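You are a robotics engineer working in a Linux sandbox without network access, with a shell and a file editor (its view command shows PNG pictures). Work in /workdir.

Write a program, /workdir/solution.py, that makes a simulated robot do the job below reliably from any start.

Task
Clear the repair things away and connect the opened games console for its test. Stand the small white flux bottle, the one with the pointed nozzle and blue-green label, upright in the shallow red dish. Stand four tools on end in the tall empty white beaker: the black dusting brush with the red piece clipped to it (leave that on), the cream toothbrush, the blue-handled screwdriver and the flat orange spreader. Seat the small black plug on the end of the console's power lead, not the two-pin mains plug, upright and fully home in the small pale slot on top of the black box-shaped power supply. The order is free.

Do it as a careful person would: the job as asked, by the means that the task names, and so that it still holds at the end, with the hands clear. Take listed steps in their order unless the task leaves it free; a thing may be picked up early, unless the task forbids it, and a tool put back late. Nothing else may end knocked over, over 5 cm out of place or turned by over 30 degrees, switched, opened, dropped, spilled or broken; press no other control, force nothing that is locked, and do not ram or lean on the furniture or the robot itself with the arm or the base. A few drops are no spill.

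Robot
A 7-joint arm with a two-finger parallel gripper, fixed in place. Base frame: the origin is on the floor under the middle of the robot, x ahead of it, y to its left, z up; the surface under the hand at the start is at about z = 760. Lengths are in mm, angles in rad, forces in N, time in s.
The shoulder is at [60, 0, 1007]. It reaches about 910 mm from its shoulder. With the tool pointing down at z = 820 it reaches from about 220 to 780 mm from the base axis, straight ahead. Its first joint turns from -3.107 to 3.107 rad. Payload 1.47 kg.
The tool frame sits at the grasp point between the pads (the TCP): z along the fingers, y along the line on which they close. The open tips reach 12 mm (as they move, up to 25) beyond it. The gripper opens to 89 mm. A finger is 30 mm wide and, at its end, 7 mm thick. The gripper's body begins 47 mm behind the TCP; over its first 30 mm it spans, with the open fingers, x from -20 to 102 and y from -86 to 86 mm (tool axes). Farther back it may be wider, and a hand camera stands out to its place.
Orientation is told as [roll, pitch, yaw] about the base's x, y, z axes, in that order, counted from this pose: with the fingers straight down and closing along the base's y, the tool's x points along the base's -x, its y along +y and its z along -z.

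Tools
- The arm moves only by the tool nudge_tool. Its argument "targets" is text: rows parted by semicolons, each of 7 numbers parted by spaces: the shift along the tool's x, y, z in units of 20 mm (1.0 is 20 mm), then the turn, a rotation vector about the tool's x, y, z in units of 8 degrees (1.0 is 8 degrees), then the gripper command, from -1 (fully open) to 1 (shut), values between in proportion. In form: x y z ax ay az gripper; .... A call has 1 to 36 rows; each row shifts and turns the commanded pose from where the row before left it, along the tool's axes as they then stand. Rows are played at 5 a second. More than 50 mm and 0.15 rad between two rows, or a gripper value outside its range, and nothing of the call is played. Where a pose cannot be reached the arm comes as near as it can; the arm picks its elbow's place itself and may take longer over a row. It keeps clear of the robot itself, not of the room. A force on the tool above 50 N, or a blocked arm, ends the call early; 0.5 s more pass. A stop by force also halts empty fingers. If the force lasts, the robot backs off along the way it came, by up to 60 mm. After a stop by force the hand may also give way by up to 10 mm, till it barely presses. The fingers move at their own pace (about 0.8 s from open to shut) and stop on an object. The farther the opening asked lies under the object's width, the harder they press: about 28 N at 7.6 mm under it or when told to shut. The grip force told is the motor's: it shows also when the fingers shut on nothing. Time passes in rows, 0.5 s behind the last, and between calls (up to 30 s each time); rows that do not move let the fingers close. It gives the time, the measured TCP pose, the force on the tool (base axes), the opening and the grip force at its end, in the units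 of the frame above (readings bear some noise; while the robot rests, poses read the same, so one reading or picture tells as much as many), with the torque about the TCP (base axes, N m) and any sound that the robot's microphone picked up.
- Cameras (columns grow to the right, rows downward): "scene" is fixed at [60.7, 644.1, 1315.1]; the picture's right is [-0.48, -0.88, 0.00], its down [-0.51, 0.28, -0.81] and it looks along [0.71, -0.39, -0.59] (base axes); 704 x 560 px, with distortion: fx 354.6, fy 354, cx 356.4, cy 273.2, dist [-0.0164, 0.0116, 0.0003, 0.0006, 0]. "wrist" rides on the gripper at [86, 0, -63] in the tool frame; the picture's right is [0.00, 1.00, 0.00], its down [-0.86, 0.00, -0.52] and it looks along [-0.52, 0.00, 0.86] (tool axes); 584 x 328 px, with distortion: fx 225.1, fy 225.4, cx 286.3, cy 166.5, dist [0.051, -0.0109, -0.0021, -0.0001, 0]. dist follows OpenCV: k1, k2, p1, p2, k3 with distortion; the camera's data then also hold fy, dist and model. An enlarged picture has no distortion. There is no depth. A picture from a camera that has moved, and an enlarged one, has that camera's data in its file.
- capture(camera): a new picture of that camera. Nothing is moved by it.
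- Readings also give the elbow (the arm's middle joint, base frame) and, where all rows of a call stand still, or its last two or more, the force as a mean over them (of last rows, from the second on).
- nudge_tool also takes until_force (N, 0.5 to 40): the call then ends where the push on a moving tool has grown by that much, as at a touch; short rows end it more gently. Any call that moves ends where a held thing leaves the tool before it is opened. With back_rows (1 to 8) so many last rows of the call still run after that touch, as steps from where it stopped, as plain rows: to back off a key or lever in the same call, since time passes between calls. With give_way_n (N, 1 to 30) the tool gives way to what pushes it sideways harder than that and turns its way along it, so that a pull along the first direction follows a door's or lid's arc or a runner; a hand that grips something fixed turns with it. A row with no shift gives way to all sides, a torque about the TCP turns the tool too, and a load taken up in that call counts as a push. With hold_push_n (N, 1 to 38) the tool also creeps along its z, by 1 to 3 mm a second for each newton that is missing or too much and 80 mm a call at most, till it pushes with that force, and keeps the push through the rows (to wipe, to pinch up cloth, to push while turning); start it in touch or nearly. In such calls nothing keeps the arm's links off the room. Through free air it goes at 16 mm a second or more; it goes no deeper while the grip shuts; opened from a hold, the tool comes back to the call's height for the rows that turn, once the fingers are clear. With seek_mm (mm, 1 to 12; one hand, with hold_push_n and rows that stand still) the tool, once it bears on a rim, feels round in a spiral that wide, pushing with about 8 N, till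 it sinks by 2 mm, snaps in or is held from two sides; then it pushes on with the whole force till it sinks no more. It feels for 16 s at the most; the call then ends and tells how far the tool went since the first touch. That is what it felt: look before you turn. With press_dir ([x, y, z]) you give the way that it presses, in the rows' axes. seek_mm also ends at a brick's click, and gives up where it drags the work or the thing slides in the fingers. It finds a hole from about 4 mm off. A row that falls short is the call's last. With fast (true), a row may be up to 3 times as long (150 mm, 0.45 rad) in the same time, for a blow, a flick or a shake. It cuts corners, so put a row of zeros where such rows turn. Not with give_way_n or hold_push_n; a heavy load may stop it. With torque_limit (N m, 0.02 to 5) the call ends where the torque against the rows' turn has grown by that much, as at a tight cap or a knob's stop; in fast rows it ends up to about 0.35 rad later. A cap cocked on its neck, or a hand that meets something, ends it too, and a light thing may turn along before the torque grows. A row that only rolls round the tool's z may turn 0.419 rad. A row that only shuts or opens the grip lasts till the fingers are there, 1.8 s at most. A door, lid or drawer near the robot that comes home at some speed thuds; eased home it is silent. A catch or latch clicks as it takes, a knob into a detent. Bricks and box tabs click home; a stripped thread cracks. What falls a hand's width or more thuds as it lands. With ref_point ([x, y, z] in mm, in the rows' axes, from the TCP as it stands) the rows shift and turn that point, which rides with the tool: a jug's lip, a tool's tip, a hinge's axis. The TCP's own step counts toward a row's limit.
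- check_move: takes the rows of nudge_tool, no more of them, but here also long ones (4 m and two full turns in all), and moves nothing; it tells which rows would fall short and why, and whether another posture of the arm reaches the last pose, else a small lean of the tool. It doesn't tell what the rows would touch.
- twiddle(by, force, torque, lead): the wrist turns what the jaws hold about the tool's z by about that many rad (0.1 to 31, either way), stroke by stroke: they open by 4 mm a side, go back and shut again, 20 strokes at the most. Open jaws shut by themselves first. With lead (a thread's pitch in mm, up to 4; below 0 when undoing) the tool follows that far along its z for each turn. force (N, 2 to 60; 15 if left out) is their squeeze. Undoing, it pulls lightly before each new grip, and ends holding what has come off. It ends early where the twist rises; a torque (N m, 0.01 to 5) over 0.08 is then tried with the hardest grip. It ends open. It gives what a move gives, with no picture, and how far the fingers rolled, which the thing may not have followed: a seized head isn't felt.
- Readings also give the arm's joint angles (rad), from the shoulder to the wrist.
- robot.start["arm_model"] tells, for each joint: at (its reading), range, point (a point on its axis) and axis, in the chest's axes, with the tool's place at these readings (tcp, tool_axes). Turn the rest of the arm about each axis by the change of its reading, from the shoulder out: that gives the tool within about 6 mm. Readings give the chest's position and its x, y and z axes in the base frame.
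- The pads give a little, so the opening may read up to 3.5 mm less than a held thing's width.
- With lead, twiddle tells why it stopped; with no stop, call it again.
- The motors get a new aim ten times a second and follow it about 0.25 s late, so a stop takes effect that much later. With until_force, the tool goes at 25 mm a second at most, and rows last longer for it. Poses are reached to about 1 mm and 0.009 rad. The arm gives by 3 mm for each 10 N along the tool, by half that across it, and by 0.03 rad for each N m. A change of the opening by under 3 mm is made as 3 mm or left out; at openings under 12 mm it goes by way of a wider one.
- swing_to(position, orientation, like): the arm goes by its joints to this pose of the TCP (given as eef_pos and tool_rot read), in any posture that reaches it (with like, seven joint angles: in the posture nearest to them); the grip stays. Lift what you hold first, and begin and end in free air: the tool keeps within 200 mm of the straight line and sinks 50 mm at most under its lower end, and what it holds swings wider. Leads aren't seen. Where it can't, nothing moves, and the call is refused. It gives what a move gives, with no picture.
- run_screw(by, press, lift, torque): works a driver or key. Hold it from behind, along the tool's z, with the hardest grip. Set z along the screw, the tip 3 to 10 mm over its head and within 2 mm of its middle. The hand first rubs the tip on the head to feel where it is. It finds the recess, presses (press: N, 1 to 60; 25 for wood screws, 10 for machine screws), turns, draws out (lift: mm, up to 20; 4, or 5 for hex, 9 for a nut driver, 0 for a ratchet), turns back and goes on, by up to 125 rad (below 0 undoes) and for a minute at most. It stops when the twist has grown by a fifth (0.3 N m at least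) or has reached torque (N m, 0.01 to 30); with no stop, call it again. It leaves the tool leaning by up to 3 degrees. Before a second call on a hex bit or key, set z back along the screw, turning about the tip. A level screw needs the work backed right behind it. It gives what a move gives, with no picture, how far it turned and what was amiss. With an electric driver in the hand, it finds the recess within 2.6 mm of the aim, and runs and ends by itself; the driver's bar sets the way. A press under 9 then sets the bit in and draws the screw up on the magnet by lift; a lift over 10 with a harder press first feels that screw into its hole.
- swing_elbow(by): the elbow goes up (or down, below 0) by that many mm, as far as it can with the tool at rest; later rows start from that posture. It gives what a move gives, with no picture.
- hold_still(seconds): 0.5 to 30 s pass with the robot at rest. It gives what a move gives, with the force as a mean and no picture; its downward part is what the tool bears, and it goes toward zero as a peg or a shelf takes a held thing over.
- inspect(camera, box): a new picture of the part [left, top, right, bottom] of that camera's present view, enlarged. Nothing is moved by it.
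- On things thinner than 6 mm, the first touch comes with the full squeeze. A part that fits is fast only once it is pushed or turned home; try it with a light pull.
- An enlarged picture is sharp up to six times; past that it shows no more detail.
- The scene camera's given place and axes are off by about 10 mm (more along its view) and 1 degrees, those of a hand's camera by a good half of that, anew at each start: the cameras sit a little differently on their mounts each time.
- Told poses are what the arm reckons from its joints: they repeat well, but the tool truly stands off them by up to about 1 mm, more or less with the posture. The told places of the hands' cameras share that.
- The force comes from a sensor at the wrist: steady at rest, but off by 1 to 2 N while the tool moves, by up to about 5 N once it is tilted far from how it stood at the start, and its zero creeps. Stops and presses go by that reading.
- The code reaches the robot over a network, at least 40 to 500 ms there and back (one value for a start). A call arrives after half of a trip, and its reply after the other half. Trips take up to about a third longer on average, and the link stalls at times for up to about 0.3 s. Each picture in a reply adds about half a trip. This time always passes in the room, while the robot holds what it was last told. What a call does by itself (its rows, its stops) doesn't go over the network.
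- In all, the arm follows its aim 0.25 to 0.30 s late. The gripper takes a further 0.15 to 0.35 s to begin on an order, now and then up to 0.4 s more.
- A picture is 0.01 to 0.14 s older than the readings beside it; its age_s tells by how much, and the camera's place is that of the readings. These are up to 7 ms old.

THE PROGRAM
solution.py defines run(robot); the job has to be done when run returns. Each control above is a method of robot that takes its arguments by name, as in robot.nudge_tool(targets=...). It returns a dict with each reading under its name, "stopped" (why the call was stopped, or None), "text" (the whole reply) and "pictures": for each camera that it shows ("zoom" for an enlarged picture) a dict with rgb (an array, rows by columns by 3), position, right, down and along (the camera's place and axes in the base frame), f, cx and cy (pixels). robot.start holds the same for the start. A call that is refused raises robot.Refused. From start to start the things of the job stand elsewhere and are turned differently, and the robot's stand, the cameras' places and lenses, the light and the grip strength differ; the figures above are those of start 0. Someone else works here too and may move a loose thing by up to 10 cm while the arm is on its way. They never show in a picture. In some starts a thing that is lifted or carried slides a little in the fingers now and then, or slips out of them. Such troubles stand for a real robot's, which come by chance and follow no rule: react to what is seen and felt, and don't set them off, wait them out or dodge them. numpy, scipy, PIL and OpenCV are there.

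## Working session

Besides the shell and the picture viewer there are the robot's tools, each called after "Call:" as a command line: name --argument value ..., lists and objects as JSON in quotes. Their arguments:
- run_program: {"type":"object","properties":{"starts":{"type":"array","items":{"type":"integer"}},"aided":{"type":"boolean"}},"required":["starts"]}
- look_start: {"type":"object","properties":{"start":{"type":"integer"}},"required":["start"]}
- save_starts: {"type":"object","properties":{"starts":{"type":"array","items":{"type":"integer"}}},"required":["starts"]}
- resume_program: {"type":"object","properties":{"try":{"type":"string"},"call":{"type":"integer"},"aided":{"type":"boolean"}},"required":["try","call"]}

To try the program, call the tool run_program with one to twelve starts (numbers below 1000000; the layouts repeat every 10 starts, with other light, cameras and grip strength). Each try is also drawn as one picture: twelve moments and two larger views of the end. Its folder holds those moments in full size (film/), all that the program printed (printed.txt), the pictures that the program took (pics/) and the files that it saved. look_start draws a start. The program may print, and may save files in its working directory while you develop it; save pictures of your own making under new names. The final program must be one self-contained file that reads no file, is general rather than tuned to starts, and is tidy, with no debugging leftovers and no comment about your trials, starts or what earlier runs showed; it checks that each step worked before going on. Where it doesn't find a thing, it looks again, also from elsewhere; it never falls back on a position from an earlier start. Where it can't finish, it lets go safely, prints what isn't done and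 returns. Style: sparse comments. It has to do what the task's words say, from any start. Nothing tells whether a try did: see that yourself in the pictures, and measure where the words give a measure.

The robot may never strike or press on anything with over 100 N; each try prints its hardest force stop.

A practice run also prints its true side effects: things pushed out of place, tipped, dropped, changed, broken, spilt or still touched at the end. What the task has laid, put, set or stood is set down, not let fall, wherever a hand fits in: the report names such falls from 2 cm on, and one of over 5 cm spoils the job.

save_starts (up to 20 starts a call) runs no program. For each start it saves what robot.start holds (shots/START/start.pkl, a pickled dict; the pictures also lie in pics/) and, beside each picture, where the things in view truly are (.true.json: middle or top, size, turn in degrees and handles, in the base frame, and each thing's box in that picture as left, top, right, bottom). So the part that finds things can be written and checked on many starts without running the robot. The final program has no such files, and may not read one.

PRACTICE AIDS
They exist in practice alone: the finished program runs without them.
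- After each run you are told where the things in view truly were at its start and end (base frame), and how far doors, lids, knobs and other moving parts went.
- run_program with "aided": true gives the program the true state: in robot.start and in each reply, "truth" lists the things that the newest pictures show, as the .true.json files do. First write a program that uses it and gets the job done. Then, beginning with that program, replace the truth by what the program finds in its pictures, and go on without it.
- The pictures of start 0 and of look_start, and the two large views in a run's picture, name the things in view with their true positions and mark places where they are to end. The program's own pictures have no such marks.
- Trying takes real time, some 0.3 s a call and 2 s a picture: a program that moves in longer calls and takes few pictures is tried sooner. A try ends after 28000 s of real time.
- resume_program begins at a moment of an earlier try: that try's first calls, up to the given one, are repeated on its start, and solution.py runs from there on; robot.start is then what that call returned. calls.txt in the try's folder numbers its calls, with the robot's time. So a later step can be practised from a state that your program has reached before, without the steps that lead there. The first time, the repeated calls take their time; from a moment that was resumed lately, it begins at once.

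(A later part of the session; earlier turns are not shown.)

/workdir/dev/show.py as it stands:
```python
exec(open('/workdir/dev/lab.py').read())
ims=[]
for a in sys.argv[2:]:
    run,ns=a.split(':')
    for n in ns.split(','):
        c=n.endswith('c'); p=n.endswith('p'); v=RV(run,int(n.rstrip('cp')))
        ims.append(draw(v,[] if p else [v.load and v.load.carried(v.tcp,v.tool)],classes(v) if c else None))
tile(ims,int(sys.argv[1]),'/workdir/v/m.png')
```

```bash
cd /workdir && grep -E "find\(toothbrush|^[A-Z]" runs/019_start40/log.txt | cut -c1-160 | sed 's/  */ /g'| head -24; echo; sed -n '/^STAND_TOOL  brush/,/^SURVEY/p' runs/019_start41/log.txt | cut -c1-170 | sed 's/  */ /g' | head -42
```

```text
SURVEY (#0)
 find(toothbrush [7]) -> toothbrush@[349.4 51.7 760. ] yaw -104 pitch -0 sc 0.79 TRUE [349.0, 53.0, 767.0] yaw -104.0 tilt 0 z [760.0, 775.0] [0.5s]
STAND_TOOL spreader (#22)
PICK spreader (#22)
BRING beaker (#34)
REVIEW [spreader] (#47)
STAND_TOOL screwdriver (#50)
PICK screwdriver (#50)
BRING beaker (#62)
REVIEW [screwdriver] (#76)
STAND_TOOL brush (#80)
PICK brush (#80)
BRING beaker (#91)
REVIEW [brush] (#107)
SEAT_PLUG (#111)
PICK plug (#113)
REVIEW [plug] (#131)
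STAND_BOTTLE (#134)
PICK flux bottle (#134)
BRING dish (#146)
REVIEW [flux bottle] (#158)
STAND_TOOL toothbrush (#161)
PICK toothbrush (#161)
 find(toothbrush [v30]) -> toothbrush@[350. 52.1 760. ] yaw -104 pitch -0 sc 0.87 TRUE [349.0, 53.0, 767.0] yaw -104.0 tilt 0 z [760.0, 775.0] [0.1s]

STAND_TOOL brush (#98)
PICK brush (#98)
 #99 t161 nudge [ 402.8 -330.6 1036.7] F[0.1 0.1 0.3] gap 80.4
 #100 t163 swing [ 563.8 -154.6 966.9] F[0.2 0.3 0.5] gap 80.4
 #101 t165 swing [723.7 21.1 898. ] F[ 0. -0.2 1. ] gap 80.4
 chose opt [752.6 28.4 786.1] z[ 0.49 0.12 -0.87] cost 0.2 grip(-37, 0, 2) (30, 4, 0) q[ 0. 0.4 -0. 1.9 0.3 0.3 -0.5] of 21 no. 0
 look v20
 find(brush [v20]) -> brush@[786.3 33.8 760. ] yaw 10 pitch -0 sc 0.61 TRUE [818.0, 41.0, 769.0] yaw -81.0 tilt 0 z [760.0, 779.0] [0.2s]
 #104 t167 nudge [737.3 24.2 847.7] F[ 0.1 -0.2 0.6] gap 80.4
 #105 t169 nudge!3.5 [749.2 28.2 799.8] F[0.1 0.1 0.6] gap 80.4
 #106 t172 nudge!2.5 [753.1 28. 786.6] F[-0.5 -0.1 0.9] gap 80.4
 #107 t174 nudge [753. 28. 787.] F[-0.2 -0.5 0.7] gap 68.0
 look v21
 find(brush [v21]) -> brush@[785.5 33.3 760.4] yaw 10 pitch -0 sc 0.56 TRUE [819.0, 41.0, 770.0] yaw -80.0 tilt 0 z [760.0, 780.0] [0.1s]
 close_on(opt [753.1 28.3 786.1] z[ 0.49 0.12 -0.87] cost 0.0 grip(-37, 0, 2) (30, 4, 0) qNone) -> True [0.1s]
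 #109 t176 nudge [723.5 20.9 898.4] F[-0.2 0.2 0.9] gap 57.1 STOP stopped in row 5: the held thing left the tool; the commande
 pick TROUBLE a move was stopped: stopped in row 5: the held thing left the tool; the commanded pose is now the measured one
 stand_tool TROUBLE a move was stopped: stopped in row 5: the held thing left the tool; the commanded pose is now the measured one
FREE_HAND (#109)
PUT_DOWN (#109)
 #110 t177 swing [722.2 21. 997.9] F[-0.1 -0.3 0.4] gap 0.0
 put_down TROUBLE the brush slipped out of the fingers
REVIEW [brush] (#110)
 #111 t179 nudge [722.3 21. 997.9] F[-0.2 0.1 0.2] gap 88.8
 #112 t182 swing [ 538.8 -123.2 1017.6] F[0.1 0.1 0.4] gap 88.8
 #113 t184 swing [ 355.8 -269.9 1035.6] F[-0.1 0.1 0.4] gap 88.8
 look v22
 find(beaker [v22]) -> beaker@[ 400.9 -282.7 760. ] yaw 0 pitch -0 sc 0.76 TRUE [402.0, -281.0, 825.0] yaw 127.0 tilt 0 z [760.0, 890.0] [0.0s]
 rim_centre(v22 [ 400.9 -282.7 890. ]) -> [ 401.9 -282.2 890. ] [0.0s]
 check_beaker() -> [screwdriver, spreader] [0.1s]
 IN paste spreader r 27 dir -152 yaw 27.0 tilt 79 z [764.0, 888.0]
 IN torx screwdriver r 27 dir -84 yaw 96.0 tilt 81 z [763.0, 895.0]
SURVEY (#114)
STAND_TOOL brush (#135)
PICK brush (#135)
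 #136 t219 nudge [ 130.9 370. 1041.2] F[-0.1 0.1 0.2] gap 80.9
 #137 t222 swing [409.1 190. 970.8] F[ 0.3 -0.2 0.5] gap 80.9
 #138 t223 swing [686.9 9.1 900.2] F[ 0.2 -0.3 0.5] gap 80.9
 chose opt [711.3 13.9 785.7] z[ 0.4 0.08 -0.91] cost 0.8 grip(-37, 0, 2) (24, -4, 0) q[ 0. 0.4 -0. 1.9 0.2 0.5 -0.4] of 22 no. 0
 look v30
 find(brush [v30]) -> brush@[742. 22.7 760. ] yaw 15 pitch -0 sc 0.66 TRUE [773.0, 34.0, 769.0] yaw -75.0 tilt 0 z [760.0, 779.0] [0.1s]
 #141 t225 nudge [699. 11.6 849.5] F[ 0. -0.5 0.8] gap 80.9
```

```bash
cd /workdir && sed -n '/^STAND_TOOL  toothbrush/,/^SURVEY/p' runs/019_start40/log.txt | grep -v swing| cut -c1-170 | sed 's/  */ /g' | sed -n '12,40p'; echo;  grep -h -B4 -E "pick TROUBLE the .* slipped" runs/019_start4[58]/log.txt | cut -c1-170 | sed 's/  */ /g'; python3 dev/show.py 2 019_start40:33,34p,34c 019_start49:47p
```

```text
 find(toothbrush [v31]) -> toothbrush@[351.3 53. 760. ] yaw -103 pitch -0 sc 0.70 TRUE [350.0, 53.0, 768.0] yaw -104.0 tilt 0 z [760.0, 775.0] [0.0s]
 close_on(opt [332.5 -18.8 789.8] z[ 0.17 0.69 -0.71] cost 2.5 grip(66, 0, 1.5) (45, 0, 0) qNone) -> True [0.1s]
 #173 t312 nudge [321. -61.2 892.3] F[-0.9 -0.1 -1.2] gap 13.7
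 pick(toothbrush) -> opt [332.5 -18.8 789.8] z[ 0.17 0.69 -0.71] cost 2.5 grip(66, 0, 1.5) (45, 0, 0) qNone TRUE [339.0, 11.0, 870.0] yaw -103.0 tilt 0 z [861.0, 878.0]
BRING beaker (#173)
 look v32
 HAND v32 toothbrush true-est (thing axes) [-0.2 -2.2 0.4] tilt true 20 est 20
 load toothbrush@[369.4 97.9 993.3] yaw -74 pitch -20 sc 0.69 moved [ 0. -0.4 -0. ] turned 0.4 TRUE [367.0, 100.0, 1000.0] yaw -74.0 tilt 20 z [961.0, 1040.0]
 find(beaker [v32]) -> beaker@[461.5 137.2 760. ] yaw 0 pitch -0 sc 0.63 TRUE [460.0, 138.0, 825.0] yaw -8.0 tilt 0 z [760.0, 890.0] [0.0s]
 rim_centre(v32 [461.5 137.2 890. ]) -> [461. 136.7 890. ] [0.0s]
 chose opt [488.9 97. 929.3] z[-0.64 0.41 -0.65] cost 0.2 goal [ -1.3 -19.6 98.2] drop 0 side 495 c0.0 q[-0.1 0.5 0. 1.1 0.5 2.2 0.6] of 341 no. 0
 bring(beaker) -> opt [488.9 97. 929.3] z[-0.64 0.41 -0.65] cost 0.2 goal [ -1.3 -19.6 98.2] drop 0 side 495 c0.0 q[-0.1 0.5 0. 1.1 0.5 2.2 0.6] TRUE [460.0, 
 #179 t322 nudge!3.5 [ 492. 84.9 1058.3] F[-0.7 0.6 -0.4] gap 13.7
 #180 t329 nudge!2.5 [489.4 90.5 989.6] F[-0.8 0.8 -0.7] gap 13.7
 look v33
 HAND v33 toothbrush true-est (thing axes) [-1. -1.6 1.3] tilt true 94 est 94
 rim_centre(v33 [461. 136.7 890. ]) -> [460.5 136.7 890. ] [0.0s]
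 #182 t332 nudge!3.5 [489.5 94.2 965.6] F[-0.7 1. -0.6] gap 13.7
 #183 t336 nudge!2.5 [488.8 96.2 930.5] F[-0.7 0.9 0.5] gap 13.7 STOP stopped in row 20: the force on the tool changed by as much 
 #184 t337 nudge [488.7 96.1 932.1] F[-0.8 0.6 -0.1] gap 13.7
 insert(opt [488.9 97. 929.3] z[-0.64 0.41 -0.65] cost 0.2 goal [ -1.3 -19.6 98.2] drop 0 side 495 c0.0 q[-0.1 0.5 0. 1.1 0.5 2.2 0.6]) -> True [0.0s]
 #185 t339 nudge [488.8 96.1 932.3] F[-0.8 0.7 -0.2] gap 27.3
 #186 t341 nudge [517.4 78.3 971.8] F[-0.9 0.8 -0.2] gap 27.3
 #187 t342 nudge [ 517.1 78.1 1012. ] F[-0.6 0.9 -0.2] gap 27.3
REVIEW [toothbrush] (#187)
 #188 t344 nudge [ 517. 78.2 1011.8] F[-0.7 0.9 -0.4] gap 88.8
 look v34
 find(beaker [v34]) -> beaker@[460.9 138.6 760. ] yaw 0 pitch -0 sc 0.53 TRUE [460.0, 138.0, 825.0] yaw -8.0 tilt 0 z [760.0, 890.0] [0.0s]
 rim_centre(v34 [460.9 138.6 890. ]) -> [460.4 137.6 890. ] [0.0s]

 look v22
 find(brush [v22]) -> brush@[783.5 284.8 759.9] yaw 10 pitch 0 sc 0.55 TRUE [819.0, 291.0, 770.0] yaw -80.0 tilt 1 z [759.0, 781.0] [0.1s]
 close_on(opt [751.1 279.9 786.1] z[ 0.49 0.08 -0.87] cost 0.0 grip(-37, 0, 2) (30, 0, 0) qNone) -> True [0.1s]
 #108 t173 nudge [720.8 274.7 898.2] F[-0.1 -0.3 -0.4] gap 18.5 STOP stopped in row 5: the held thing left the tool; the commande
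 pick TROUBLE the brush slipped out of the fingers
--
 look v52
 find(toothbrush [v52]) -> toothbrush@[323. 624.3 760. ] yaw 130 pitch 0 sc 0.50 TRUE [324.0, 624.0, 768.0] yaw 130.0 tilt 2 z [760.0, 776.0] [0.0s]
 close_on(opt [373.5 562.5 790.7] z[-0.33 0.38 -0.87] cost 1.2 grip(-80, 0, 1.5) (30, -10, 0) qNone) -> True [0.1s]
 #290 t437 nudge [386.4 546.3 866.2] F[-0.1 -0.2 -0.2] gap 0.0 STOP stopped in row 4: the held thing left the tool; the commande
 pick TROUBLE the toothbrush slipped out of the fingers
--
 look v62
 find(toothbrush [v62]) -> toothbrush@[340.3 627.8 760. ] yaw 120 pitch -0 sc 0.59 TRUE [340.0, 628.0, 768.0] yaw 120.0 tilt 1 z [760.0, 777.0] [0.1s]
 close_on(opt [380.6 556.2 790.5] z[-0.31 0.53 -0.79] cost 0.7 grip(-80, 0, 1.5) (38, -10, 0) qNone) -> True [0.1s]
 #328 t494 nudge [399. 522.8 897.8] F[-0.1 0. 0. ] gap 0.0 STOP stopped in row 5: the held thing left the tool; the commande
 pick TROUBLE the toothbrush slipped out of the fingers
--
 look v14
 find(screwdriver [v14]) -> screwdriver@[442.4 693.2 760. ] yaw 47 pitch -0 sc 0.71 TRUE [444.0, 698.0, 767.0] yaw 47.0 tilt 0 z [760.0, 775.0] [0.0s]
 close_on(opt [401.2 650. 789.8] z[ 0.55 0.45 -0.71] cost 0.2 grip(-53, 0, 1.5) (45, -10, 0) qNone) -> True [0.1s]
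 #67 t126 nudge [377.3 630.8 864.4] F[-0.1 -0.4 -0.9] gap 0.0 STOP stopped in row 4: the held thing left the tool; the commande
 pick TROUBLE the screwdriver slipped out of the fingers
```

View /workdir/v/m.png

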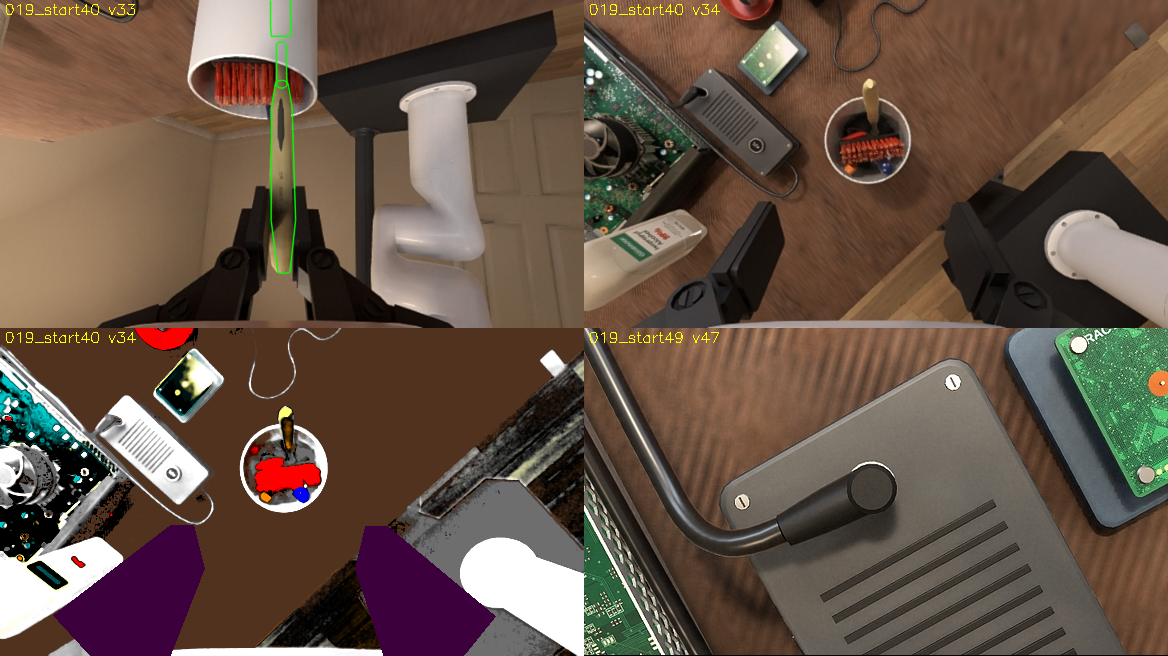

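```bash
cd /workdir && sed -n '/^STAND_TOOL  spreader/,/^STAND_TOOL  brush/p' runs/019_start49/log.txt | grep -v -E "find\(.*\[7\]|look v" | awk '/^SURVEY/{s=1;print;next} /^[A-Z]/{s=0} !s' | cut -c1-190 | sed 's/  */ /g' | head -125 | grep -v -E "nudge|rim_c|find\(beaker|^ (bring|pick|close_on)\(" | head -70
```

```text
STAND_TOOL spreader (#22)
 brush_side() -> 4.1887902047863905 [0.2s]
PICK spreader (#22)
 #24 t46 swing [209. 332.1 991.8] F[-0.8 0.5 -0.4] gap 48.0
 #25 t47 swing [250. 302.3 942.1] F[-0.7 1.1 -0.3] gap 48.0
 #26 t49 swing [290. 274. 892.1] F[-0.3 1.2 -0.2] gap 48.0
 chose opt [297.6 315.6 789.8] z[ 0.13 0.69 -0.71] cost 0.3 grip(-50, 0, 1.5) (45, 0, 0) q[ 0.3 -0.1 -0. 2.8 -1.6 -0.7 0.6] of 84 no. 0
 find(spreader [v8]) -> spreader@[308.4 371.8 760. ] yaw 79 pitch -0 sc 0.82 TRUE [308.0, 372.0, 764.0] yaw 79.0 tilt 0 z [760.0, 769.0] [0.0s]
 find(spreader [v9]) -> spreader@[308.6 371.3 760.2] yaw 79 pitch -0 sc 0.73 TRUE [309.0, 372.0, 765.0] yaw 79.0 tilt 0 z [760.0, 769.0] [0.0s]
BRING beaker (#34)
 #35 swing_to REFUSED it found no way there; nothing moved
 #36 swing_to REFUSED it found no way there; nothing moved
 #37 swing_to REFUSED it found no way there; nothing moved
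 #38 swing_to REFUSED it found no way there; nothing moved
 bring TROUBLE there is no clear way for the hand
 stand_tool TROUBLE there is no clear way for the hand
FREE_HAND (#38)
PUT_DOWN (#38)
 #39 t65 swing [403.1 266.5 849.9] F[-0.6 1.2 -0.3] gap 10.9
 chose opt [403.4 266.2 789.9] z[ 0.17 0.69 -0.71] cost 1.3 goal [416.7 321.2 760. ] drop 0.0 side 0 c1.3 q[ 0.1 0.3 0. 2.5 -1.6 -0.7 0.5] of 191 no. 0
REVIEW [spreader] (#47)
 #49 t87 swing [552.3 128.7 989. ] F[-0.6 0.8 -0.4] gap 88.5
 #50 t89 swing [ 519.7 -37.3 1012.2] F[ 0. -0.3 0. ] gap 88.5
 #51 t91 swing [ 340.1 -78. 1036.6] F[ 0.4 -0.7 0.5] gap 88.5
 check_beaker() -> [] [0.1s]
SURVEY (#52)
STAND_TOOL spreader (#73)
PICK spreader (#73)
 #75 t133 swing [262.3 298.8 967.1] F[-0.6 0.8 0.2] gap 48.4
 #76 t135 swing [394.3 227.6 891.9] F[-1.2 0.8 0.1] gap 48.4
 chose opt [404. 268.9 789.8] z[ 0.17 0.69 -0.71] cost 0.1 grip(-50, 0, 1.5) (45, 0, 0) q[ 0.4 -0.3 -0. 2.7 1.3 0.6 -2. ] of 90 no. 0
 find(spreader [v18]) -> spreader@[417.2 322.2 760. ] yaw 76 pitch -0 sc 0.77 TRUE [417.0, 323.0, 764.0] yaw 76.0 tilt 0 z [760.0, 769.0] [0.1s]
 find(spreader [v19]) -> spreader@[417.5 322.2 760. ] yaw 76 pitch -0 sc 0.68 TRUE [417.0, 323.0, 765.0] yaw 76.0 tilt 0 z [760.0, 769.0] [0.0s]
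BRING beaker (#84)
 #85 t149 swing [323.7 12.8 969.2] F[-0.5 0.9 0.1] gap 10.9
 #86 t151 swing [ 255.2 -199.6 1046.8] F[-0.2 0.3 0.2] gap 10.9
 HAND v20 spreader true-est (thing axes) [-0.1 0.5 -2.6] tilt true 23 est 20
 load spreader@[ 255. -155.5 1000.4] yaw 91 pitch 20 sc 0.61 moved [-0. 0.5 0. ] turned 0.5 TRUE [255.0, -155.0, 1002.0] yaw 90.0 tilt 23 z [973.0, 1030.0]
 #88 t153 swing [ 255.3 -199.4 1096. ] F[-0.8 0.1 0.2] gap 10.9
 #89 t154 swing [ 305.4 -169.1 1096.6] F[ 0.1 -0.6 0.6] gap 10.9
 #90 t156 swing [ 354.2 -139.4 1096.5] F[ 0.7 -0.8 0.8] gap 10.9
 #91 t157 swing [ 353.6 -139.3 1043. ] F[ 0.6 -0.7 0.5] gap 10.9
 chose opt [ 352.5 -124.8 892.8] z[ 0.06 -0.64 -0.77] cost 0.3 goal [ 1.6 -21.5 73.1] drop 7 side 240 c0.2 q[ 0. -0.7 -0. 2.6 -0.7 1.3 -1.4] of 383 no. 0
 HAND v21 spreader true-est (thing axes) [ 0.3 -0.3 -2.9] tilt true 87 est 84
 insert(opt [ 352.5 -124.8 892.8] z[ 0.06 -0.64 -0.77] cost 0.3 goal [ 1.6 -21.5 73.1] drop 7 side 240 c0.2 q[ 0. -0.7 -0. 2.6 -0.7 1.3 -1.4]) -> True [0.0s]
REVIEW [spreader] (#100)
 #102 t183 swing [ 345.7 -135.8 1007. ] F[-0.2 -0.6 0.3] gap 88.9
 #103 t185 swing [ 340.4 -174. 1037.2] F[-0.7 0.6 0.2] gap 88.9
 check_beaker() -> [spreader] [0.2s]
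 IN paste spreader r 2 dir 90 yaw -86.0 tilt 126 z [760.0, 866.0]
STAND_TOOL screwdriver (#104)
PICK screwdriver (#104)
 #106 t189 swing [ 365.7 50.1 1037.4] F[-0.7 0.1 0.1] gap 48.0
 #107 t192 swing [ 391.1 272.5 1036.1] F[-0.4 -0.2 0.4] gap 48.0
 #108 t194 swing [ 415.9 496.8 1036.4] F[-0.3 -0.6 0.7] gap 48.0
 #109 t196 swing [415.8 498.3 907.5] F[-0.2 -0.3 0.2] gap 48.0
 chose opt [415.6 497.6 786.6] z[ 0. 0. -1.] cost 1.2 grip(-8, 0, 1.5) (0, 0, 0) q[ 1. 0.5 0. 1.5 -0. 1.1 -1.4] of 124 no. 0
 find(screwdriver [v23]) -> screwdriver@[421.3 492.1 760. ] yaw 132 pitch -0 sc 0.89 TRUE [419.0, 496.0, 767.0] yaw 132.0 tilt 0 z [760.0, 775.0] [0.0s]
 find(screwdriver [v24]) -> screwdriver@[422.7 491. 760. ] yaw 132 pitch -0 sc 0.53 TRUE [419.0, 496.0, 768.0] yaw 132.0 tilt 0 z [760.0, 775.0] [0.0s]
PUT_DOWN (#117)
 #118 t210 swing [426.1 503.1 846.5] F[-0.2 -0.7 0.1] gap 17.2
 chose opt [426.1 502.8 786.3] z[ 0. 0. -1.] cost 0.2 goal [421.5 497.5 760. ] drop 0.0 side 0 c0.1 q[ 0.9 0.6 -0. 1.5 0. 1. 0. ] of 120 no. 0
PICK screwdriver (#125)
 #127 t226 swing [410.3 486.8 888.3] F[-1. 0.3 -0.3] gap 47.6
 #128 t228 swing [361.6 414.8 893. ] F[-0.9 0.8 -0.6] gap 47.6
 chose opt [386.1 448.9 789.8] z[ 0.42 0.57 -0.71] cost 0.1 grip(-53, 0, 1.5) (45, 0, 0) q[ 0.9 0.1 -0. 2.6 0. -0.4 -0. ] of 79 no. 0
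 find(screwdriver [v25]) -> screwdriver@[422.7 497.2 760. ] yaw 54 pitch -0 sc 0.93 TRUE [425.0, 500.0, 767.0] yaw 54.0 tilt 0 z [760.0, 775.0] [0.0s]
```

```bash
cd /workdir && for s in 41 43 45; do echo "== $s"; grep -B7 -E "close_on.*-> False" runs/019_start$s/log.txt | grep -E "close_on|find\(|nudge  *\[.*gap|nudge!2|STOP" | cut -c1-150 | sed 's/  */ /g; s/ pitch -\?0//' ; done | head -70
```

```text
== 41
 find(screwdriver [v13]) -> screwdriver@[448. 291.6 760. ] yaw -109 sc 0.93 TRUE [447.0, 290.0, 767.0] yaw -109.0 tilt 0 z [760.0, 775.0] [
 #61 t98 nudge [464.8 373.7 847.2] F[-0.3 0.7 0.8] gap 47.9
 #63 t103 nudge!2.5 [466.5 348.8 789.7] F[-0.2 0.7 0.4] gap 47.9
 #64 t105 nudge [466.5 348.9 789.8] F[-0.3 0.5 0.3] gap 0.0
 close_on(opt [465.6 348.7 789.8] z[ 0.01 -0.71 -0.71] cost 0.8 grip(-53, 0, 1.5) (45, 20, 0) qNone) -> False [0.0s]
== 43
 find(spreader [v8]) -> spreader@[288.2 133.1 760. ] yaw -111 sc 0.78 TRUE [289.0, 133.0, 764.0] yaw -111.0 tilt 0 z [760.0, 769.0] [0.0s]
 #27 t43 nudge [313. 209.4 845.6] F[ 0. -0.2 1. ] gap 48.1
 #29 t48 nudge!2.5 [308. 188.7 795.8] F[-0.3 -0.3 2.2] gap 48.1 STOP stopped in row 6: the force on the tool changed by as much a
 #30 t48 nudge [307.5 189.7 797.3] F[-0.1 0. 1. ] gap 48.1
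 close_on(opt [307.6 186.7 789.8] z[-0.14 -0.69 -0.71] cost 0.2 grip(-50, 0, 1.5) (45, 10, 0) qNone) -> False [0.0s]
== 45
 find(screwdriver [v13]) -> screwdriver@[382.8 757.9 760. ] yaw 145 sc 0.91 TRUE [381.0, 760.0, 767.0] yaw 145.0 tilt 0 z [760.0, 775.0] [0.
 #61 t99 nudge [431.7 704. 850.7] F[-0.1 -0.1 -0.2] gap 48.1
 #63 t104 nudge!2.5 [427.1 723.6 790.7] F[-0.3 0.1 0.1] gap 48.1
 #64 t106 nudge [428. 723.6 793.4] F[-0.3 0.1 2.7] gap 17.2
 find(screwdriver [v14]) -> screwdriver@[399.6 777.9 762.9] yaw 119 sc 0.78 TRUE [397.0, 783.0, 768.0] yaw 119.0 tilt 10 z [759.0, 777.0] [0
 close_on(opt [427. 723.9 790.5] z[-0.14 0.6 -0.79] cost 4.1 grip(-53, 0, 1.5) (38, -42, 0) qNone) -> False [0.1s]
 find(brush [v31]) -> brush@[734.5 275.3 760. ] yaw 8 sc 0.63 TRUE [769.0, 281.0, 769.0] yaw -83.0 tilt 0 z [760.0, 779.0] [0.1s]
 #141 t224 nudge [690.8 269.3 848.9] F[-0.3 0.2 -0.1] gap 80.9
 #143 t229 nudge!2.5 [703. 270.6 796.5] F[-0.1 -0.1 0.1] gap 80.9 STOP stopped in row 4: the force on the tool changed by as much a
 #144 t230 nudge [701.5 271.1 797.8] F[-0.2 0. 0.1] gap 80.9
 close_on(opt [703.7 270.8 785.7] z[ 0.41 0.03 -0.91] cost 0.4 grip(-37, 0, 2) (24, -4, 0) qNone) -> False [0.0s]
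 find(brush [v33]) -> brush@[734.2 276. 760. ] yaw 8 sc 0.60 TRUE [769.0, 281.0, 769.0] yaw -83.0 tilt 0 z [760.0, 779.0] [0.1s]
 #152 t236 nudge [684.5 270.9 846.8] F[-0.1 -0.1 -0.3] gap 80.9
 #154 t240 nudge!2.5 [699.1 270.3 798.3] F[0.2 0.1 1.3] gap 81.1 STOP stopped in row 4: the force on the tool changed by as much a
 #155 t241 nudge [697.3 270.7 798.8] F[-0.2 -0.1 -0.1] gap 80.9
 close_on(opt [700.9 271.4 786.1] z[ 0.5 0.03 -0.87] cost 0.0 grip(-37, 0, 2) (30, -4, 0) qNone) -> False [0.0s]
 find(brush [v35]) -> brush@[734.8 275.8 760. ] yaw 8 sc 0.55 TRUE [769.0, 281.0, 769.0] yaw -83.0 tilt 0 z [760.0, 779.0] [0.1s]
 #163 t248 nudge [679.2 269. 846.4] F[-0.2 0.4 0.2] gap 80.9
 #165 t251 nudge!2.5 [696.2 270.3 798.9] F[ 0. -0.4 1.2] gap 80.9 STOP stopped in row 4: the force on the tool changed by as much a
 #166 t252 nudge [694.8 269.9 799.2] F[0.4 0. 0.4] gap 80.9
 close_on(opt [698.9 270.8 786.4] z[ 0.59 0.04 -0.81] cost 0.4 grip(-37, 0, 2) (36, -4, 0) qNone) -> False [0.0s]
```

```bash
cd /workdir && for s in 43 45; do echo "== $s"; grep -B22 -E "insert.*-> False" runs/019_start$s/log.txt | grep -E "chose opt.*goal|nudge|rim_c|look" | cut -c1-130 | sed 's/  */ /g; s/ pitch -\?0//' | tail -17; done; grep -h " IN " runs/019_start4[35]/log.txt | awk '{$1=$1};1' | uniq | head -24
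```

```text
== 43
 chose opt [ 376.3 -135.3 915.9] z[-0.42 0.71 -0.57] cost 2.4 goal [ -1.4 2.4 119.9] drop 19 side 480 c1.7 q[-0.7 0.2 -0. 
 #110 t175 nudge!3.5 [ 376.2 -134.6 1045. ] F[-1.9 -0.4 -1.3] gap 67.2
 #111 t182 nudge!2.5 [ 376.2 -134.3 976.9] F[-2. -0.4 -1. ] gap 67.2
 look v23
 rim_centre(v23 [ 364.5 -118.5 890. ]) -> [ 363.2 -116.8 890. ] [0.0s]
 #113 t184 nudge!3.5 [ 375.9 -135.9 956.2] F[-2. -0.4 -1.2] gap 67.2
 #114 t188 nudge!2.5 [ 376.4 -135.6 929.3] F[-2.5 -0.7 -1. ] gap 67.2 STOP stopped in row 16: the force on the tool changed by
 #115 t189 nudge [ 376.4 -135.7 930.9] F[-2.7 -0.6 -1.3] gap 67.2
 #116 t190 nudge!3.5 [ 378.4 -140.9 934.5] F[-2.1 -0.1 -1. ] gap 67.2
 #117 t192 nudge!2.5 [ 378.8 -140.8 929.9] F[-2.3 -0.3 0.1] gap 67.2 STOP stopped in row 5: the force on the tool changed by 
 #118 t193 nudge [ 378.7 -140.9 930.7] F[-1.9 -0.4 -1.1] gap 67.2
 #119 t194 nudge!3.5 [ 375.1 -140.7 935.6] F[-1.9 -0.2 -1.1] gap 67.2
 #120 t196 nudge!2.5 [ 375.6 -140.8 929.8] F[-1.9 -0.3 0.3] gap 67.2 STOP stopped in row 5: the force on the tool changed by 
 #121 t196 nudge [ 375.4 -140.8 931.5] F[-2.1 -0.3 -0.8] gap 67.2
 #122 t198 nudge!3.5 [ 381.7 -136.4 935.9] F[-2.2 -0.3 -1.2] gap 67.2
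 #123 t199 nudge!2.5 [ 381.9 -136.6 934.9] F[-2.4 -0.4 0.2] gap 67.2 STOP stopped in row 3: the force on the tool changed by 
 #124 t200 nudge [ 381.9 -136.8 936.1] F[-2.1 0.1 -1.1] gap 67.2
== 45
 chose opt [326. -64.2 918.8] z[ 0.04 -0.84 -0.54] cost 5.2 goal [ -0. -2.8 124.4] drop 25 side 270 c4.4 q[ 0.5 -0.6 0. 2.6
 #190 t281 nudge!3.5 [ 326.1 -64.4 1048.5] F[ 0. 0.3 -0.5] gap 68.4
 #191 t288 nudge!2.5 [325.7 -64.8 977.6] F[-0.3 0.4 -0.3] gap 68.4
 look v40
 rim_centre(v40 [328.3 -82.3 890. ]) -> [330.3 -86.3 890. ] [0.0s]
 #193 t290 nudge!3.5 [325.4 -64.2 958.8] F[ 0.1 0.1 -0.3] gap 68.4
 #194 t294 nudge!2.5 [326.2 -63.4 929.2] F[0.4 0.2 0.6] gap 68.4 STOP stopped in row 18: the force on the tool changed by as mu
 #195 t295 nudge [326.1 -63.6 930. ] F[ 0. 0.4 -0.3] gap 68.4
 #196 t296 nudge!3.5 [325.9 -58.4 934.5] F[ 0.1 0.3 -0.3] gap 68.4
 #197 t298 nudge!2.5 [326.2 -58.6 929.3] F[0.2 0.1 0.5] gap 68.4 STOP stopped in row 5: the force on the tool changed by as muc
 #198 t298 nudge [325.8 -57.8 930.2] F[ 0.3 0.3 -0.6] gap 68.4
 #199 t300 nudge!3.5 [330.2 -60.8 935. ] F[-0.2 0.5 -0.5] gap 68.4
 #200 t302 nudge!2.5 [329.9 -60.2 928. ] F[-0.4 0.3 0.2] gap 68.4 STOP stopped in row 6: the force on the tool changed by as 
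 #201 t302 nudge [329.9 -60.5 929. ] F[-0.3 0.1 -0.3] gap 68.4
 #202 t304 nudge!3.5 [321.9 -60.2 933.6] F[0.2 0.2 0.1] gap 68.4
 #203 t305 nudge!2.5 [322.1 -60.1 929.3] F[0.2 0.1 1. ] gap 68.4 STOP stopped in row 5: the force on the tool changed by as muc
 #204 t306 nudge [322.2 -60.5 930.2] F[ 0.3 -0.1 -0.2] gap 68.4
IN paste spreader r 23 dir 56 yaw -124.0 tilt 75 z [764.0, 887.0]
IN paste spreader r 23 dir 59 yaw -120.0 tilt 75 z [764.0, 887.0]
IN torx screwdriver r 27 dir 124 yaw -44.0 tilt 81 z [763.0, 895.0]
IN paste spreader r 22 dir 69 yaw -104.0 tilt 75 z [764.0, 887.0]
IN torx screwdriver r 26 dir 127 yaw -44.0 tilt 81 z [763.0, 895.0]
IN dusting brush r 5 dir -37 yaw -157.0 tilt 73 z [757.0, 896.0]
IN paste spreader r 22 dir 69 yaw -104.0 tilt 75 z [764.0, 887.0]
IN torx screwdriver r 26 dir 127 yaw -44.0 tilt 81 z [763.0, 895.0]
IN dusting brush r 5 dir -37 yaw -157.0 tilt 73 z [757.0, 896.0]
IN toothbrush r 38 dir -75 yaw 104.0 tilt 100 z [762.0, 952.0]
IN paste spreader r 22 dir 69 yaw -104.0 tilt 75 z [764.0, 887.0]
IN torx screwdriver r 26 dir 127 yaw -44.0 tilt 81 z [763.0, 895.0]
IN dusting brush r 5 dir -37 yaw -157.0 tilt 73 z [757.0, 896.0]
IN toothbrush r 38 dir -75 yaw 104.0 tilt 100 z [762.0, 952.0]
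IN paste spreader r 2 dir -27 yaw 125.0 tilt 126 z [760.0, 866.0]
IN paste spreader r 4 dir 0 yaw 123.0 tilt 126 z [760.0, 866.0]
IN torx screwdriver r 10 dir 119 yaw -163.0 tilt 124 z [760.0, 878.0]
IN paste spreader r 4 dir 0 yaw 123.0 tilt 126 z [760.0, 866.0]
IN torx screwdriver r 10 dir 119 yaw -163.0 tilt 124 z [760.0, 878.0]
IN paste spreader r 6 dir 9 yaw 120.0 tilt 125 z [760.0, 868.0]
IN torx screwdriver r 10 dir 107 yaw -170.0 tilt 123 z [759.0, 879.0]
IN dusting brush r 6 dir -121 yaw -5.0 tilt 96 z [755.0, 897.0]
IN paste spreader r 6 dir 9 yaw 120.0 tilt 125 z [760.0, 868.0]
IN torx screwdriver r 10 dir 107 yaw -170.0 tilt 123 z [759.0, 879.0]
```

```bash
cd /workdir && python3 - <<'EOF'
import re,glob,numpy as np
for d in sorted(glob.glob('runs/01[89]_*')):
    L=open(d+'/log.txt').read().split('\n'); out=[]
    for i,l in enumerate(L):
        if re.search(r'insert\(.*-> True',l):
            h=[x for x in L[i-14:i] if 'HAND' in x][-1]; name=h.split()[2]
            if name not in('spreader','screwdriver'): continue
            dv=re.search(r'\[(.*)\]',h)[1].split(); drop=re.search(r'drop (\S+)',l)[1]; c=re.search(r' c(\d\S*)',l)[1]
            stop='S' if any('STOP' in x for x in L[i-3:i]) else '-'
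            r=[x for x in L[i:i+25] if ' IN ' in x and name in x]
            t=re.search(r'r (\d+) .*tilt (\d+)',r[0]).groups() if r else None
            out.append('%s x%.0f z%.0f d%s c%s %s r%s t%s'%(name[:3],float(dv[0]),float(dv[2]),drop,c,stop,*(t or '??')))
    print(d[5:8],d[-2:],' | '.join(out))
EOF
python3 -c "
import json,glob
f=glob.glob('/workdir/shots/0/**/*.true.json',recursive=True)[0]
t=json.load(open(f)); t=t if isinstance(t,list) else t.get('things',t)
for x in t:
    if any(k in x['name'] for k in ('brush','beaker','keycap','flux','dish')): print({k:x[k] for k in x if k in ('name','size','centre')})"
```

```text
018 40 scr x2 z-0 d7 c0.2 - r26 t81
018 41 scr x3 z-1 d0 c0.0 S r28 t82
018 42 spr x-2 z1 d7 c0.2 - r24 t76 | scr x2 z-1 d0 c0.0 S r26 t85
018 43 spr x-0 z1 d7 c0.2 - r26 t78 | scr x3 z1 d0 c0.0 S r27 t81
018 44 spr x-3 z1 d7 c0.2 - r24 t76 | scr x3 z-1 d7 c0.2 - r27 t82
018 45 spr x3 z1 d15 c0.9 - r27 t79 | scr x11 z-5 d7 c0.2 S r29 t86
018 46 spr x4 z1 d7 c0.2 - r26 t77 | scr x3 z0 d7 c0.2 - r28 t82
018 47 spr x-2 z-1 d15 c0.9 - r27 t80 | scr x2 z-5 d0 c0.0 S r30 t91
018 48 spr x-0 z1 d15 c0.9 - r25 t77 | scr x6 z-3 d0 c0.2 S r28 t83
018 49 spr x1 z1 d7 c0.2 - r26 t77 | scr x4 z-3 d0 c0.0 S r28 t84
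019 40 spr x0 z0 d7 c0.2 - r26 t78 | scr x2 z-0 d7 c0.2 - r27 t81
019 41 spr x1 z-1 d7 c0.2 - r27 t79 | scr x2 z-0 d0 c0.0 S r27 t81
019 43 spr x0 z4 d7 c0.2 - r23 t75 | scr x3 z-0 d0 c0.0 S r27 t81
019 45 spr x3 z-3 d15 c0.9 - r2 t126 | scr x8 z-4 d7 c0.2 S r10 t124
019 48 spr x0 z-0 d15 c0.9 - r26 t78 | scr x5 z-2 d0 c0.5 S r28 t82
019 49 spr x0 z-3 d7 c0.2 - r2 t126 | scr x4 z-1 d0 c0.0 S r27 t81
{'name': 'flux bottle', 'centre': [560.0, 663.0, 803.0], 'size': [35.0, 35.0, 86.0]}
{'name': 'screw dish', 'size': [51.0, 51.0]}
{'name': 'dusting brush', 'centre': [868.0, 241.0, 769.0], 'size': [77.0, 132.0, 19.0]}
{'name': 'water beaker', 'centre': [460.0, 138.0, 825.0], 'size': [96.0, 94.0, 130.0]}
{'name': 'toothbrush', 'centre': [349.0, 53.0, 767.0], 'size': [189.0, 16.0, 15.0]}
```

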